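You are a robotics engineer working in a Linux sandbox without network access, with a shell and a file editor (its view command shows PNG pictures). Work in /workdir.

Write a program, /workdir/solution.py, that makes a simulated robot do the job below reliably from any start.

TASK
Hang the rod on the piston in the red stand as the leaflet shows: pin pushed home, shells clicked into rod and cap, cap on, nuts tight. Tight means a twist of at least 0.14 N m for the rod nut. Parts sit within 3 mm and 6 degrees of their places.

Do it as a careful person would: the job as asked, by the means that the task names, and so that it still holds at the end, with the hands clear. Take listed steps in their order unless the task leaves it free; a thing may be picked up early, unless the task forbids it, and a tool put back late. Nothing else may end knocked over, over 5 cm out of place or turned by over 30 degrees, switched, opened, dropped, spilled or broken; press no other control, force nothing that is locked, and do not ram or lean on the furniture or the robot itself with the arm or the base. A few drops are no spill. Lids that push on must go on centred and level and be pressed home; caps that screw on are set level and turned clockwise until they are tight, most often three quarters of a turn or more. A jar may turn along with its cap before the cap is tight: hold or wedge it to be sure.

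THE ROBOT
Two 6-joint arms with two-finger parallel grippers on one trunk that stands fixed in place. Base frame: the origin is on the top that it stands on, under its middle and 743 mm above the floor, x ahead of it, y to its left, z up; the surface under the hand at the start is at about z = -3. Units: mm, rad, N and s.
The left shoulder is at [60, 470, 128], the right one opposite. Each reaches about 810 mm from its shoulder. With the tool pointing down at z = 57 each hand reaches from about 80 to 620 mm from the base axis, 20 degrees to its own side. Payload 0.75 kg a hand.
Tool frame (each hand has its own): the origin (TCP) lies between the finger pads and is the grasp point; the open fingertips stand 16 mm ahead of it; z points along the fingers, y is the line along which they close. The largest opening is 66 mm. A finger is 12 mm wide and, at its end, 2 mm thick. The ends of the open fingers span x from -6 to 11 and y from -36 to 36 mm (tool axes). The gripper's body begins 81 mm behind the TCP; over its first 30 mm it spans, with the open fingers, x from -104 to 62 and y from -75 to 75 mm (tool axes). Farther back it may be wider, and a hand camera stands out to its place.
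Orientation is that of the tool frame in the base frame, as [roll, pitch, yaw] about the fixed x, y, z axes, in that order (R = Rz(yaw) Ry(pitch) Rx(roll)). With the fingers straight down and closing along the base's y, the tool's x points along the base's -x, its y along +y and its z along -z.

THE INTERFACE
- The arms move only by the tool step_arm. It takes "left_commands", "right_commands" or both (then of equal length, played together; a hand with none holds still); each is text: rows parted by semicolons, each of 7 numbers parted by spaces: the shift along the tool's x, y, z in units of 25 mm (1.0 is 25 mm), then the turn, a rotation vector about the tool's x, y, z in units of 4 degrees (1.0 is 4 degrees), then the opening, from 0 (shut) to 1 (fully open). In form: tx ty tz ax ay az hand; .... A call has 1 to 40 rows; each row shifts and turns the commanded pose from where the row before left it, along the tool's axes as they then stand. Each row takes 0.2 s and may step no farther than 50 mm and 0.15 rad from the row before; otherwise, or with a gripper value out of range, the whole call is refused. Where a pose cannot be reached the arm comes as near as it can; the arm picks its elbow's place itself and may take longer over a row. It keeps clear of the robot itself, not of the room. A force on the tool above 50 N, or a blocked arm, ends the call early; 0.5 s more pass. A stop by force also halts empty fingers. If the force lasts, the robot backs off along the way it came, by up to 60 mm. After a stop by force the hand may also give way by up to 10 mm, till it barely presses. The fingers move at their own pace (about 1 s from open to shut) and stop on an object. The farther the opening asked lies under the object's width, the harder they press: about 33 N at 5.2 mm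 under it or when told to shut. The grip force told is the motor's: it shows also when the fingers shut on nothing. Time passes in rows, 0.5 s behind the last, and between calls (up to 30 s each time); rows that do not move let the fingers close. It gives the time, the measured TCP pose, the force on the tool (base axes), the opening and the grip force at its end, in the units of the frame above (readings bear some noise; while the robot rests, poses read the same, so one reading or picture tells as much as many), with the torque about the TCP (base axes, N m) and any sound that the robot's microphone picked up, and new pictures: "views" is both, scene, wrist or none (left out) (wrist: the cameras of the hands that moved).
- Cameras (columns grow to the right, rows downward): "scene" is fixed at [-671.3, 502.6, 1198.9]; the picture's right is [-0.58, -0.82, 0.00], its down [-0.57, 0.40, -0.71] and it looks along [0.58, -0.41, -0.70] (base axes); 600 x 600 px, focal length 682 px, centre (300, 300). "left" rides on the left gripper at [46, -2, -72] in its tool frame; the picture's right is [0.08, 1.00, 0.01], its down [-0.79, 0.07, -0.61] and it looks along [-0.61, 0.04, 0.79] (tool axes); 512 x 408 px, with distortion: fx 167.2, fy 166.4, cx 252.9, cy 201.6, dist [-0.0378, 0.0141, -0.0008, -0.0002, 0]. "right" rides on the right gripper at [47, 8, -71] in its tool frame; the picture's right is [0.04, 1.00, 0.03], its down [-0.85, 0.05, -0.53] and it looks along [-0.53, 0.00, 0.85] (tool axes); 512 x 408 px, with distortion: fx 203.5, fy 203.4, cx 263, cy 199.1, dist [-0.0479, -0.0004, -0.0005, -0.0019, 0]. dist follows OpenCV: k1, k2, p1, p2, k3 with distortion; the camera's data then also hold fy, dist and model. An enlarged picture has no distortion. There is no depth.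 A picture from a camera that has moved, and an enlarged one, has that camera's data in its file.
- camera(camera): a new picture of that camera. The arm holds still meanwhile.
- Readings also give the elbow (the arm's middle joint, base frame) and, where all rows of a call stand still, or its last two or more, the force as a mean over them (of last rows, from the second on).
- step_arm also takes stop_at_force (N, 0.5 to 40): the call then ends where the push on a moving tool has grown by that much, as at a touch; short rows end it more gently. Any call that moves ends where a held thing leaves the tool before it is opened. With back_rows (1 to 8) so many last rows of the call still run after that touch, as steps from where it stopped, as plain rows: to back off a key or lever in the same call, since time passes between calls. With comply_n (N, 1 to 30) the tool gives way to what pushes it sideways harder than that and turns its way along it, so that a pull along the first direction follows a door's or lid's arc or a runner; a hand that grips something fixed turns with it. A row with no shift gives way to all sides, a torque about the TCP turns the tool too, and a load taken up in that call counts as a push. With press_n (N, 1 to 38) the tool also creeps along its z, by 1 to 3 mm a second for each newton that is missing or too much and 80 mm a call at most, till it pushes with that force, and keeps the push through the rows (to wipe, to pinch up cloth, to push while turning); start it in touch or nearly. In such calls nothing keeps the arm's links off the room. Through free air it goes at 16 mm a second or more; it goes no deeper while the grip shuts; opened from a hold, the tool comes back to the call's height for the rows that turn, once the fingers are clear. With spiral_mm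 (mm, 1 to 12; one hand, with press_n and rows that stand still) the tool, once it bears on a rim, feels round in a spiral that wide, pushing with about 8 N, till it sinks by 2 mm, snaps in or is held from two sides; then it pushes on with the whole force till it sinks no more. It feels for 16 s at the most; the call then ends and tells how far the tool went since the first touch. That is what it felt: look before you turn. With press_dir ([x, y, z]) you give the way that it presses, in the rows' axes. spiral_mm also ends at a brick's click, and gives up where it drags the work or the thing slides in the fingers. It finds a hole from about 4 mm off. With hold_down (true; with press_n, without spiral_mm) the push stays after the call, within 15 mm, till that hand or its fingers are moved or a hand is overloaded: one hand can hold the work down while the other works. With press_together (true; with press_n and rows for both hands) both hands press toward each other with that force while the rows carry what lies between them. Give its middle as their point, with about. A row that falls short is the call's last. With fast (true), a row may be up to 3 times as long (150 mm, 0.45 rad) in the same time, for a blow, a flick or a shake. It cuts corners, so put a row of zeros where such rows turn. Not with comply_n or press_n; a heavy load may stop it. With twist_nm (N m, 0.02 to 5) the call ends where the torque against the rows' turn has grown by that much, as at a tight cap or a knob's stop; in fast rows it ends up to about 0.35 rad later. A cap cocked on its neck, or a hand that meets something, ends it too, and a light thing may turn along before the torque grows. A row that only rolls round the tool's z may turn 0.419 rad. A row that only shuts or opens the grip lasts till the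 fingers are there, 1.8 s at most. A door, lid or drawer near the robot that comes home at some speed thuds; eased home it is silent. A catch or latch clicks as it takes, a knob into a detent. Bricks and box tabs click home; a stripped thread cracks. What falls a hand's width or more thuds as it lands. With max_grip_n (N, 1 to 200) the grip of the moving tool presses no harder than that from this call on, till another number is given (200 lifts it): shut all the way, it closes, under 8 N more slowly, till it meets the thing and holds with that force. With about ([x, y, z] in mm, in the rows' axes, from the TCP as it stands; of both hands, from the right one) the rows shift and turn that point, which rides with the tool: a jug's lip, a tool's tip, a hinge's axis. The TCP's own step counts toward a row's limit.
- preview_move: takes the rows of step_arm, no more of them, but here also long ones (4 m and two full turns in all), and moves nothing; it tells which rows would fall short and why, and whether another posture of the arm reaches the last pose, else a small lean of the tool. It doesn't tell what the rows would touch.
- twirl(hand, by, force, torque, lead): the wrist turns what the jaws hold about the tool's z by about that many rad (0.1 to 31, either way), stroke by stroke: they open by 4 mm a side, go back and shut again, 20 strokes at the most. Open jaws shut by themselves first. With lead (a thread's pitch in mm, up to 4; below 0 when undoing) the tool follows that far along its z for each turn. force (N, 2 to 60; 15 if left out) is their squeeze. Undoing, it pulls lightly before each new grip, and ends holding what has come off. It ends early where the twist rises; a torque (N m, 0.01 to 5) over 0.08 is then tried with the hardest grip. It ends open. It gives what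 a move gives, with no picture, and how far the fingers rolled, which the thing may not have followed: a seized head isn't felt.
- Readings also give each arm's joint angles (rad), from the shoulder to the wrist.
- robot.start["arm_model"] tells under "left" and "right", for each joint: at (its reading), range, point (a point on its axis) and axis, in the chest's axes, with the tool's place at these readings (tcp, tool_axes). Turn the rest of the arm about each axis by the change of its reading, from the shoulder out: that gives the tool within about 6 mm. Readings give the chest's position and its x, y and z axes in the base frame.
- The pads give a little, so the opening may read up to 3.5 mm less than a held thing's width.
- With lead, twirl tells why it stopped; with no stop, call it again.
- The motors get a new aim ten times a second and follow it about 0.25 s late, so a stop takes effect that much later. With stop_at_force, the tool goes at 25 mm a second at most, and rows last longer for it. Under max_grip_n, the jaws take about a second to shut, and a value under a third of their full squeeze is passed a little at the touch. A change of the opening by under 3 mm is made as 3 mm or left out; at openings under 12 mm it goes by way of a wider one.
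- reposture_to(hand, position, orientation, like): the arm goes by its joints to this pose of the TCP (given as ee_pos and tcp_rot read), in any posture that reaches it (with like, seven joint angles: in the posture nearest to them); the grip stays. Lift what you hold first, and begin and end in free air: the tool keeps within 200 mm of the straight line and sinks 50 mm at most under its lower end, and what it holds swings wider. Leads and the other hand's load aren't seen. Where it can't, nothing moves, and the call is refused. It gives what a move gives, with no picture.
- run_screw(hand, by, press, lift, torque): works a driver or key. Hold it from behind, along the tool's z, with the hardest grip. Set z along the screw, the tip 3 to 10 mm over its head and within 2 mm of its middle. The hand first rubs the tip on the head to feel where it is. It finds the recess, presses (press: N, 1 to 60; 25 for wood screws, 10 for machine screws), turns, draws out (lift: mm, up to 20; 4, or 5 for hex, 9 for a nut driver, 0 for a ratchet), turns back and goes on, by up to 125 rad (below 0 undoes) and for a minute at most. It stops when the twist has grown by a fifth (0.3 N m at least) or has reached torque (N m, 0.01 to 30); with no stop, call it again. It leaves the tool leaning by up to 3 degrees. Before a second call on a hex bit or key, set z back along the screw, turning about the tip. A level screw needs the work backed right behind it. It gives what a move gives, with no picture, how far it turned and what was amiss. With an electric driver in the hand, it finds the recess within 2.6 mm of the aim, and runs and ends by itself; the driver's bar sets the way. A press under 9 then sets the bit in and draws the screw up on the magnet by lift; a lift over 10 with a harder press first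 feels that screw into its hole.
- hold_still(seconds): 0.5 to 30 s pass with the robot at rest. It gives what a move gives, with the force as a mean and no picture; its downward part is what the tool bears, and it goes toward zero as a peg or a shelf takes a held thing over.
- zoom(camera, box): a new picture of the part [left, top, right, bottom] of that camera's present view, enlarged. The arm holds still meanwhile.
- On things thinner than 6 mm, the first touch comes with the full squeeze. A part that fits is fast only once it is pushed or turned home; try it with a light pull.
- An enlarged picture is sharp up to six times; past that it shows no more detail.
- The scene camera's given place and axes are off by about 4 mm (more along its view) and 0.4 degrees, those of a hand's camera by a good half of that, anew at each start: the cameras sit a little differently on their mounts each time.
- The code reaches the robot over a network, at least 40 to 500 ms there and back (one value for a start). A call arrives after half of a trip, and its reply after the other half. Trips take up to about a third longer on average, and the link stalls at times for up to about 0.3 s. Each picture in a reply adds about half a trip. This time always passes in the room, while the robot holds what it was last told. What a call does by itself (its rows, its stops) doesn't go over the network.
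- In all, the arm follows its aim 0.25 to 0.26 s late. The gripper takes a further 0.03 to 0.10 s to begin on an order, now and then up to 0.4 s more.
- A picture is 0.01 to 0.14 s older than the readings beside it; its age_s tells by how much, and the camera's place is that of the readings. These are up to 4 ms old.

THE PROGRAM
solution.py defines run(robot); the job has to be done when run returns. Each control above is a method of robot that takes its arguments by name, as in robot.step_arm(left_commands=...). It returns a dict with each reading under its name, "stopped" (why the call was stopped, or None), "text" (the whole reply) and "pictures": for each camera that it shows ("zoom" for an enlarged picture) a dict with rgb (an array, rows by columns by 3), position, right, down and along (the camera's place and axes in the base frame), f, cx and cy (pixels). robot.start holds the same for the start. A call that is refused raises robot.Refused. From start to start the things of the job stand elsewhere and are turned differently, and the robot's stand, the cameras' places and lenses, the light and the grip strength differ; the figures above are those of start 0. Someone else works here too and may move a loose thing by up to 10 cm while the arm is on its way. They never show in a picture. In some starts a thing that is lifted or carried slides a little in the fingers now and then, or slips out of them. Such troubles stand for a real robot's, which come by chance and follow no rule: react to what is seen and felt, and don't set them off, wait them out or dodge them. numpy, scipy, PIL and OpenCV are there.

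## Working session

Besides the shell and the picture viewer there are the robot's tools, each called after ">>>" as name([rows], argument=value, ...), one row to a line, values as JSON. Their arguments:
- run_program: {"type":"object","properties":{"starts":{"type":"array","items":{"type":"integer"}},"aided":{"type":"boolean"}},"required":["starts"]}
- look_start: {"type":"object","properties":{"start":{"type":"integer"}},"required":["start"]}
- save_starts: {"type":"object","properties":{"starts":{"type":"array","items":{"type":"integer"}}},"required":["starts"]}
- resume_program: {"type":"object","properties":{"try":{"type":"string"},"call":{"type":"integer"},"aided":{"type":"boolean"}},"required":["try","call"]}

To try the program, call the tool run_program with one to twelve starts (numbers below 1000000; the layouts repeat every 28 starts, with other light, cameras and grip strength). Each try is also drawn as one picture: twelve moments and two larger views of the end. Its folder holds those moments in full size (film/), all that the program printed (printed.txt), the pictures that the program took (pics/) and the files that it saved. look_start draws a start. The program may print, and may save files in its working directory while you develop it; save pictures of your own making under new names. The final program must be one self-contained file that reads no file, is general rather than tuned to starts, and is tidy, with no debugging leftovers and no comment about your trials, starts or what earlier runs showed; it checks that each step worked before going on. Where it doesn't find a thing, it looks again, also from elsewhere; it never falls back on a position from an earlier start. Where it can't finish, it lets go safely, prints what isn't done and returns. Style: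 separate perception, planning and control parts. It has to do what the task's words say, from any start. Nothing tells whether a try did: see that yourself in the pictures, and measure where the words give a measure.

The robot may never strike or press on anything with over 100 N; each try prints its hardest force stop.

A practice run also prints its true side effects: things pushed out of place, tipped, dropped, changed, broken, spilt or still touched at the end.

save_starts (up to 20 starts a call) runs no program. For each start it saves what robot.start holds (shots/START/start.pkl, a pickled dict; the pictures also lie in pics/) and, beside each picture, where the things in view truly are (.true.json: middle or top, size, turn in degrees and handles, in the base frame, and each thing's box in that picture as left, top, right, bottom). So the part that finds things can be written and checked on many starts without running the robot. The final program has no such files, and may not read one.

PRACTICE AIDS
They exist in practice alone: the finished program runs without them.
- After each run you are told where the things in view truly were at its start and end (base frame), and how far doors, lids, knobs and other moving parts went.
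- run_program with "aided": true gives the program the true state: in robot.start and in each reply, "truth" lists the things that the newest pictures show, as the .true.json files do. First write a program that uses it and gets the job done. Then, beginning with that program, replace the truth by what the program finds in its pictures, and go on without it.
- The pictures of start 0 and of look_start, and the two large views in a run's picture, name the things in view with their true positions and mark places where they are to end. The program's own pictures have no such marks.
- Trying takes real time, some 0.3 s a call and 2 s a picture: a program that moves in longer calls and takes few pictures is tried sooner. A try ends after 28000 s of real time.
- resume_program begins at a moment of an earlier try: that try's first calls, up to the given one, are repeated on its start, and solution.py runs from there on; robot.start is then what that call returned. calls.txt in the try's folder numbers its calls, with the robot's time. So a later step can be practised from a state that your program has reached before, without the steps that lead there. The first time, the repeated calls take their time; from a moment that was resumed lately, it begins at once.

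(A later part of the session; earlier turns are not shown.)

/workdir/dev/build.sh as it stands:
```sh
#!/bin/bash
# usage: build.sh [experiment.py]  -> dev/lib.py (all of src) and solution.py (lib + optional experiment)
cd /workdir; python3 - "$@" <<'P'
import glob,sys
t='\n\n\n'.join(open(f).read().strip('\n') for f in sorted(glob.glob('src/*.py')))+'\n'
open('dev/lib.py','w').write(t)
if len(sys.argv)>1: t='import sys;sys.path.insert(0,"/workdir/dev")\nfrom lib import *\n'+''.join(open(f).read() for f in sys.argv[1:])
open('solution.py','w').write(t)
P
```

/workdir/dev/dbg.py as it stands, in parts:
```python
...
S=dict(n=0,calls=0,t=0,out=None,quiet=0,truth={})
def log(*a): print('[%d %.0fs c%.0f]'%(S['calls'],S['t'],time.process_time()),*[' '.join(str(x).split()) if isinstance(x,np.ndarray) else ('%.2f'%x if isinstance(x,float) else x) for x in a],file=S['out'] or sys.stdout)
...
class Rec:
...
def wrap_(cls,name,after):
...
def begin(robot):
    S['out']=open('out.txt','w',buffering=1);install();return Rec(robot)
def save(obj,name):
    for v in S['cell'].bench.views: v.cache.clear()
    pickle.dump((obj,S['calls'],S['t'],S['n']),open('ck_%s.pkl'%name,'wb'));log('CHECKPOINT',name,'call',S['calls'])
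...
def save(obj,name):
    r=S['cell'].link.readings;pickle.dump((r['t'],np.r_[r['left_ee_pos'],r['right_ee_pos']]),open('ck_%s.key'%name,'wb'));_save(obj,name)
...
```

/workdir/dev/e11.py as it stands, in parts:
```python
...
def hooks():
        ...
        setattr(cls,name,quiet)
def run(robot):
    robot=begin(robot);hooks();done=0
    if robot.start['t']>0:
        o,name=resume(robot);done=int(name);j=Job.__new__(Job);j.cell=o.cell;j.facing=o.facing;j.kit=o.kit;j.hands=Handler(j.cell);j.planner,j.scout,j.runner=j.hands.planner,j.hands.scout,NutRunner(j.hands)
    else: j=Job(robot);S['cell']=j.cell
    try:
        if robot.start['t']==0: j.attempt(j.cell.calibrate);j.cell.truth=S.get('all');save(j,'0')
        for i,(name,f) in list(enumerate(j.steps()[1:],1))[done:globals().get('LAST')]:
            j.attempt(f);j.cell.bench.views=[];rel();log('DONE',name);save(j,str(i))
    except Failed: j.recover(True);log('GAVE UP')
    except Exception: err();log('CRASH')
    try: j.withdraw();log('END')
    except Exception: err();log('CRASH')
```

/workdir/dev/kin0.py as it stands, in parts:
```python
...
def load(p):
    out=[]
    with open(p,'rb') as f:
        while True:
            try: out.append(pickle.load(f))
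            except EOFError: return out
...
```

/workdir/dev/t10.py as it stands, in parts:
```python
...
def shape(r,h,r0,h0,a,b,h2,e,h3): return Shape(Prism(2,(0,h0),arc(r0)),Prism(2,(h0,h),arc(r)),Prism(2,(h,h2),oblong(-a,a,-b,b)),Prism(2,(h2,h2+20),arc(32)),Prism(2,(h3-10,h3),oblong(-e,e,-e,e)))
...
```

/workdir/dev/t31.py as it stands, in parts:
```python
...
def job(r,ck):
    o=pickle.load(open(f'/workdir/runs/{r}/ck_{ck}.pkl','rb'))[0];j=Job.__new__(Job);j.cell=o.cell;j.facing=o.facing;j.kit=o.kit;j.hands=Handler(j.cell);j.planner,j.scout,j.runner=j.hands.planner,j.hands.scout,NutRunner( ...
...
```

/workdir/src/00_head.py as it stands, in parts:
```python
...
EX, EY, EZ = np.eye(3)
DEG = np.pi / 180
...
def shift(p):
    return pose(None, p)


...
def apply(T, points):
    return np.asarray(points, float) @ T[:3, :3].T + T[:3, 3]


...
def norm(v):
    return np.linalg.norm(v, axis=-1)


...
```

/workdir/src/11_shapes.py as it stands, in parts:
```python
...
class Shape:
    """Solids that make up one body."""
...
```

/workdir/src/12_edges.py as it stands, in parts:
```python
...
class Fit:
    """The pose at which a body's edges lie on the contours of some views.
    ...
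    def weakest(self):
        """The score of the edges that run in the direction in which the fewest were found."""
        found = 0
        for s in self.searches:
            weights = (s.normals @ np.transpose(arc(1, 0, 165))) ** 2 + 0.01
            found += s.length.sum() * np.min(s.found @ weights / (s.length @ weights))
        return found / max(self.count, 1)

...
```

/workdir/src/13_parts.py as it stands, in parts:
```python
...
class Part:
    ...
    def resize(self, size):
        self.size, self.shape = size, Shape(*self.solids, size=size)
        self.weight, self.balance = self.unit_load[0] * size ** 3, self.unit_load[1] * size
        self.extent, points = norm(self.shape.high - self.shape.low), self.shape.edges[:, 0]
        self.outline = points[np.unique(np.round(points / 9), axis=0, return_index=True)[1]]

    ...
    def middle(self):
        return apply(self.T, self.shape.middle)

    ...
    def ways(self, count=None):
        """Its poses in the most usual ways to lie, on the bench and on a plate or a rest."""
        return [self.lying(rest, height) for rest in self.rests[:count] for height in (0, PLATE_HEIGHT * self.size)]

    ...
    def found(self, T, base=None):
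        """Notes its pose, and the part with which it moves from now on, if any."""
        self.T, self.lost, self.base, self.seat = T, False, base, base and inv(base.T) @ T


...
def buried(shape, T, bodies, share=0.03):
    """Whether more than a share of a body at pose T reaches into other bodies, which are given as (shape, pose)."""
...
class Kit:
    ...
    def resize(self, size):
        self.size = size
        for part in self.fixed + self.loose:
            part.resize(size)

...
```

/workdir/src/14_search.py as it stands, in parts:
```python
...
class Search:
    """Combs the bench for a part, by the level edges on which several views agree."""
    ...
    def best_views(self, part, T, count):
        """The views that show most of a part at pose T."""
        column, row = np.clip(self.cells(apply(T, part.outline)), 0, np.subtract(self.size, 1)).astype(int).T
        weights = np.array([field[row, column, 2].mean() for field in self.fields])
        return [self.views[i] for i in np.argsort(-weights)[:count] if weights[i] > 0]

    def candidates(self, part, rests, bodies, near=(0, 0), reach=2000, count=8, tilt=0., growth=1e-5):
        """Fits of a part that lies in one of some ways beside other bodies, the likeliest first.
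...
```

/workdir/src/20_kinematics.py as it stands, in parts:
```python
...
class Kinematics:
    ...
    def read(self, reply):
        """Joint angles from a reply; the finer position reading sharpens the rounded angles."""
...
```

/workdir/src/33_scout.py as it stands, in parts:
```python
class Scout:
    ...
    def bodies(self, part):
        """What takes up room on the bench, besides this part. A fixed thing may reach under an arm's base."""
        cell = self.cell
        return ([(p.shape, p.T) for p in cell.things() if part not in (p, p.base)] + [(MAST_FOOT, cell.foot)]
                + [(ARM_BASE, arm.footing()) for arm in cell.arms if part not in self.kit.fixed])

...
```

View /workdir/view/m.png

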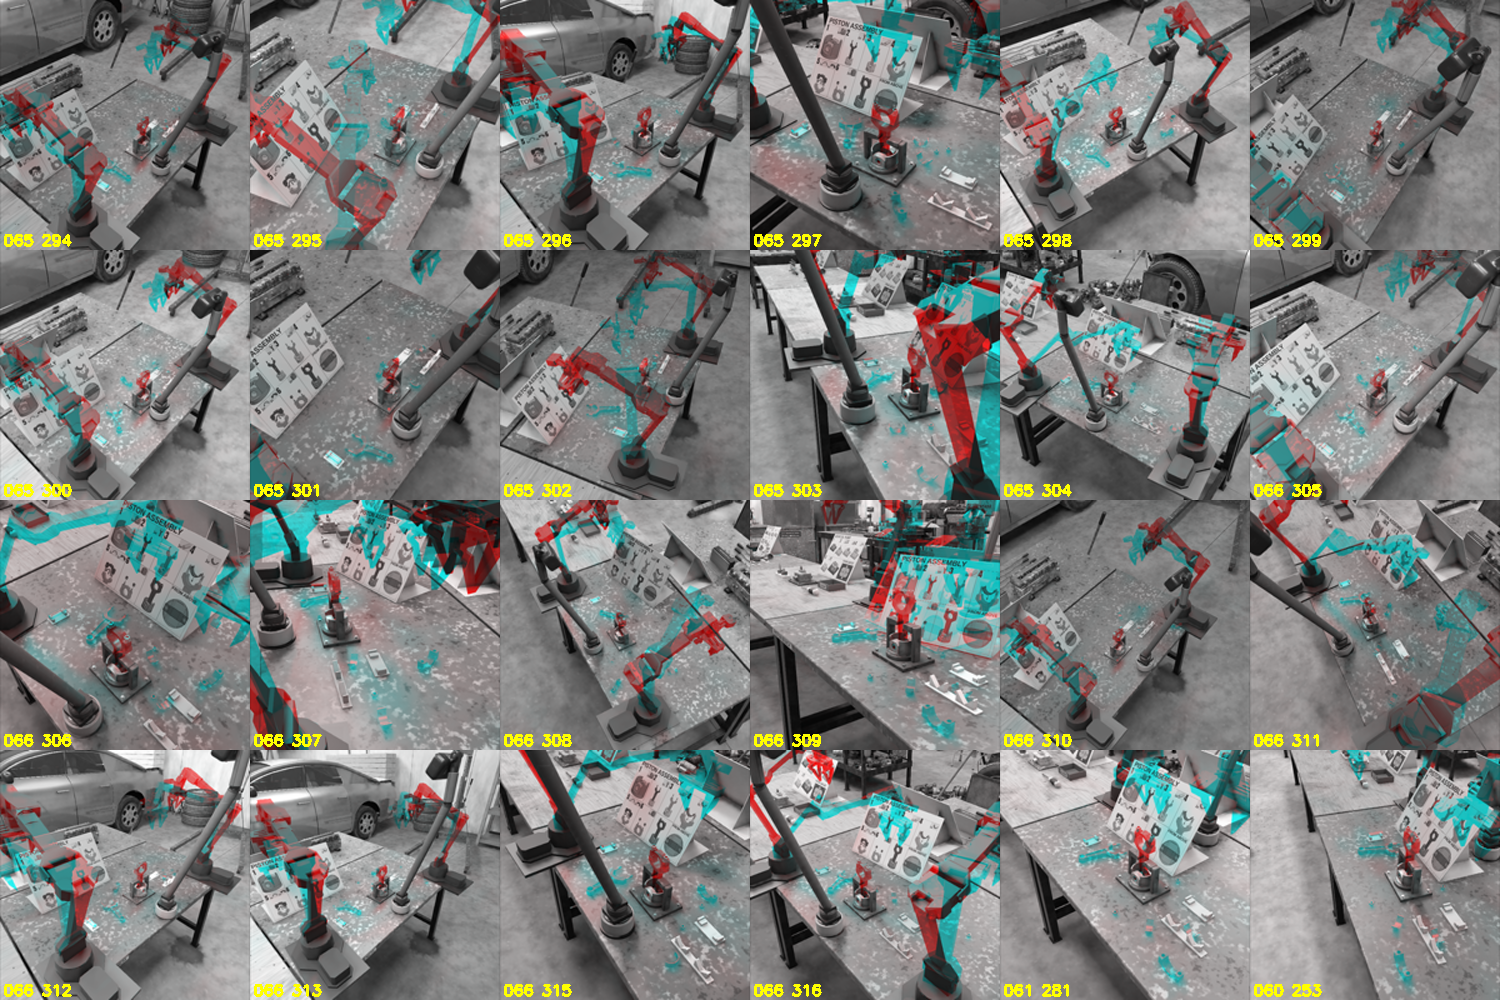

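```bash
cd /workdir; python3 - <<'E'
s=open('dev/e11.py').read()
s=s.replace("def run(robot):\n    robot=begin(robot);hooks();done=0","""LAST=5
_put=Rec.put
def put(s,n,k,r):
    _put(s,n,k,r)
    for t in r.get('truth') or []:
        if t['name'].endswith('leaflet') and (S.get('leaf') is None or norm(np.subtract(t['centre'],S['leaf']))>1): S['leaf']=t['centre'];log('LEAF TRUE',t['centre'],t['yaw'],t['tilt'])
Rec.put=put
def run(robot):
    robot=begin(robot);hooks();done=0
    wrap_(Scout,'size_up',lambda s,r,n,se,p,*a:log('SIZED',p.name,p.middle(),float(p.size),p.T[:3,3],float(np.arctan2(p.T[1,0],p.T[0,0])/DEG)))
    wrap_(Scout,'track',lambda s,r,n,p,v:p.name=='leaflet' and log('TRACKED',p.middle()))""")
s=s.replace("j.cell.truth=S.get('all');save(j,'0')","j.cell.truth=S.get('all');save(j,'0')")
open('dev/e20.py','w').write(s)
E
dev/build.sh dev/e20.py; ls -la runs/060_start253/ck_[01].*; df -h /workdir | tail -1
```

```text
-rw-r--r-- 1 agent agent      207 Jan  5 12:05 runs/060_start253/ck_0.key
-rw-r--r-- 1 agent agent      207 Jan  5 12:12 runs/060_start253/ck_1.key
-rw-r--r-- 1 agent agent 12710837 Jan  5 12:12 runs/060_start253/ck_1.pkl
/dev/vda        252G   28G   54G  35% /
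```

>>> run_program(starts=[309,337,365,393], aided=true)

```text
start 309: the program ran to its end; ended at 931 s after 444 calls; force stops 4, the hardest at 60 N; side effects: none; picture: runs/067_start309/film.png
truly, at the start (base frame, mm): studded rod middle [399.0, -150.0, 6.0], turned -12.0 degrees; wrist pin middle [382.0, -251.0, 18.0], turned 89.0 degrees; rod cap middle [528.0, 372.0, 11.0], turned 177.0 degrees; bearing shell middle [484.0, 234.0, 7.0], turned 135.0 degrees; bearing shell middle [398.0, 317.0, 7.0], turned 178.0 degrees; rod nut middle [529.0, 126.0, 1.0], turned -134.0 degrees; rod nut middle [273.0, 130.0, 1.0], turned 61.0 degrees; leaflet middle [176.0, -106.0, 125.0], turned 90.0 degrees; bare piston middle [377.0, 69.0, 36.0], turned -1.0 degrees
truly, at the end (base frame, mm): studded rod middle [376.0, 68.0, 114.0], turned 176.0 degrees; wrist pin middle [377.0, 69.0, 38.0], turned -94.0 degrees; rod cap middle [528.0, 372.0, 11.0], turned 177.0 degrees; bearing shell middle [484.0, 234.0, 7.0], turned 135.0 degrees; bearing shell middle [398.0, 317.0, 7.0], turned 178.0 degrees; rod nut middle [529.0, 126.0, 1.0], turned -134.0 degrees; rod nut middle [357.0, 216.0, 1.0], turned -123.0 degrees; leaflet middle [239.0, -175.0, 26.0], turned -142.0 degrees

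start 337: the program ran to its end; ended at 616 s after 304 calls; force stops 0; side effects: none; picture: runs/067_start337/film.png
truly, at the start (base frame, mm): studded rod middle [399.0, -150.0, 6.0], turned -12.0 degrees; wrist pin middle [382.0, -251.0, 18.0], turned 89.0 degrees; rod cap middle [528.0, 372.0, 11.0], turned 177.0 degrees; bearing shell middle [484.0, 235.0, 7.0], turned 135.0 degrees; bearing shell middle [398.0, 317.0, 7.0], turned 178.0 degrees; rod nut middle [529.0, 126.0, 1.0], turned -134.0 degrees; rod nut middle [273.0, 131.0, 1.0], turned 61.0 degrees; bare piston middle [377.0, 69.0, 36.0], turned -1.0 degrees; leaflet middle [176.0, -106.0, 125.0], turned 90.0 degrees
truly, at the end (base frame, mm): studded rod middle [376.0, 68.0, 114.0], turned 179.0 degrees; wrist pin middle [377.0, 69.0, 38.0], turned 89.0 degrees; rod cap middle [528.0, 372.0, 11.0], turned 177.0 degrees; bearing shell middle [484.0, 235.0, 7.0], turned 135.0 degrees; bearing shell middle [398.0, 317.0, 7.0], turned 178.0 degrees; rod nut middle [529.0, 126.0, 1.0], turned -134.0 degrees; rod nut middle [273.0, 131.0, 1.0], turned 61.0 degrees

start 365: the program ran to its end; ended at 1061 s after 580 calls; force stops 3, the hardest at 50 N; side effects: wj piston tipped; picture: runs/067_start365/film.png
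truly, at the start (base frame, mm): studded rod middle [399.0, -150.0, 6.0], turned -12.0 degrees; wrist pin middle [382.0, -251.0, 18.0], turned 89.0 degrees; rod cap middle [528.0, 372.0, 11.0], turned 177.0 degrees; bearing shell middle [484.0, 235.0, 7.0], turned 135.0 degrees; bearing shell middle [398.0, 317.0, 7.0], turned 178.0 degrees; rod nut middle [529.0, 126.0, 1.0], turned -134.0 degrees; rod nut middle [273.0, 131.0, 1.0], turned 61.0 degrees; bare piston middle [377.0, 69.0, 36.0], turned -1.0 degrees; leaflet middle [176.0, -106.0, 125.0], turned 90.0 degrees
truly, at the end (base frame, mm): studded rod middle [484.0, 63.0, 22.0], turned -132.0 degrees; wrist pin middle [522.0, -23.0, 32.0], turned -91.0 degrees; rod cap middle [528.0, 372.0, 11.0], turned 177.0 degrees; bearing shell middle [484.0, 235.0, 7.0], turned 135.0 degrees; bearing shell middle [398.0, 317.0, 7.0], turned 178.0 degrees; rod nut middle [529.0, 126.0, 1.0], turned -134.0 degrees; rod nut middle [273.0, 131.0, 1.0], turned 61.0 degrees

start 393: the program ran to its end; ended at 537 s after 294 calls; force stops 0; side effects: none; picture: runs/067_start393/film.png
truly, at the start (base frame, mm): studded rod middle [399.0, -150.0, 6.0], turned -12.0 degrees; wrist pin middle [382.0, -251.0, 18.0], turned 89.0 degrees; rod cap middle [528.0, 372.0, 11.0], turned 177.0 degrees; bearing shell middle [484.0, 234.0, 7.0], turned 135.0 degrees; bearing shell middle [398.0, 317.0, 7.0], turned 178.0 degrees; rod nut middle [529.0, 126.0, 1.0], turned -134.0 degrees; rod nut middle [273.0, 130.0, 1.0], turned 61.0 degrees; leaflet middle [176.0, -106.0, 125.0], turned 90.0 degrees; bare piston middle [377.0, 69.0, 36.0], turned -1.0 degrees
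truly, at the end (base frame, mm): studded rod middle [376.0, 68.0, 114.0], turned -2.0 degrees; wrist pin middle [377.0, 70.0, 38.0], turned -92.0 degrees; rod cap middle [528.0, 372.0, 11.0], turned 177.0 degrees; bearing shell middle [484.0, 234.0, 7.0], turned 135.0 degrees; bearing shell middle [398.0, 317.0, 7.0], turned 178.0 degrees; rod nut middle [529.0, 126.0, 1.0], turned -134.0 degrees; rod nut middle [273.0, 130.0, 1.0], turned 61.0 degrees
```

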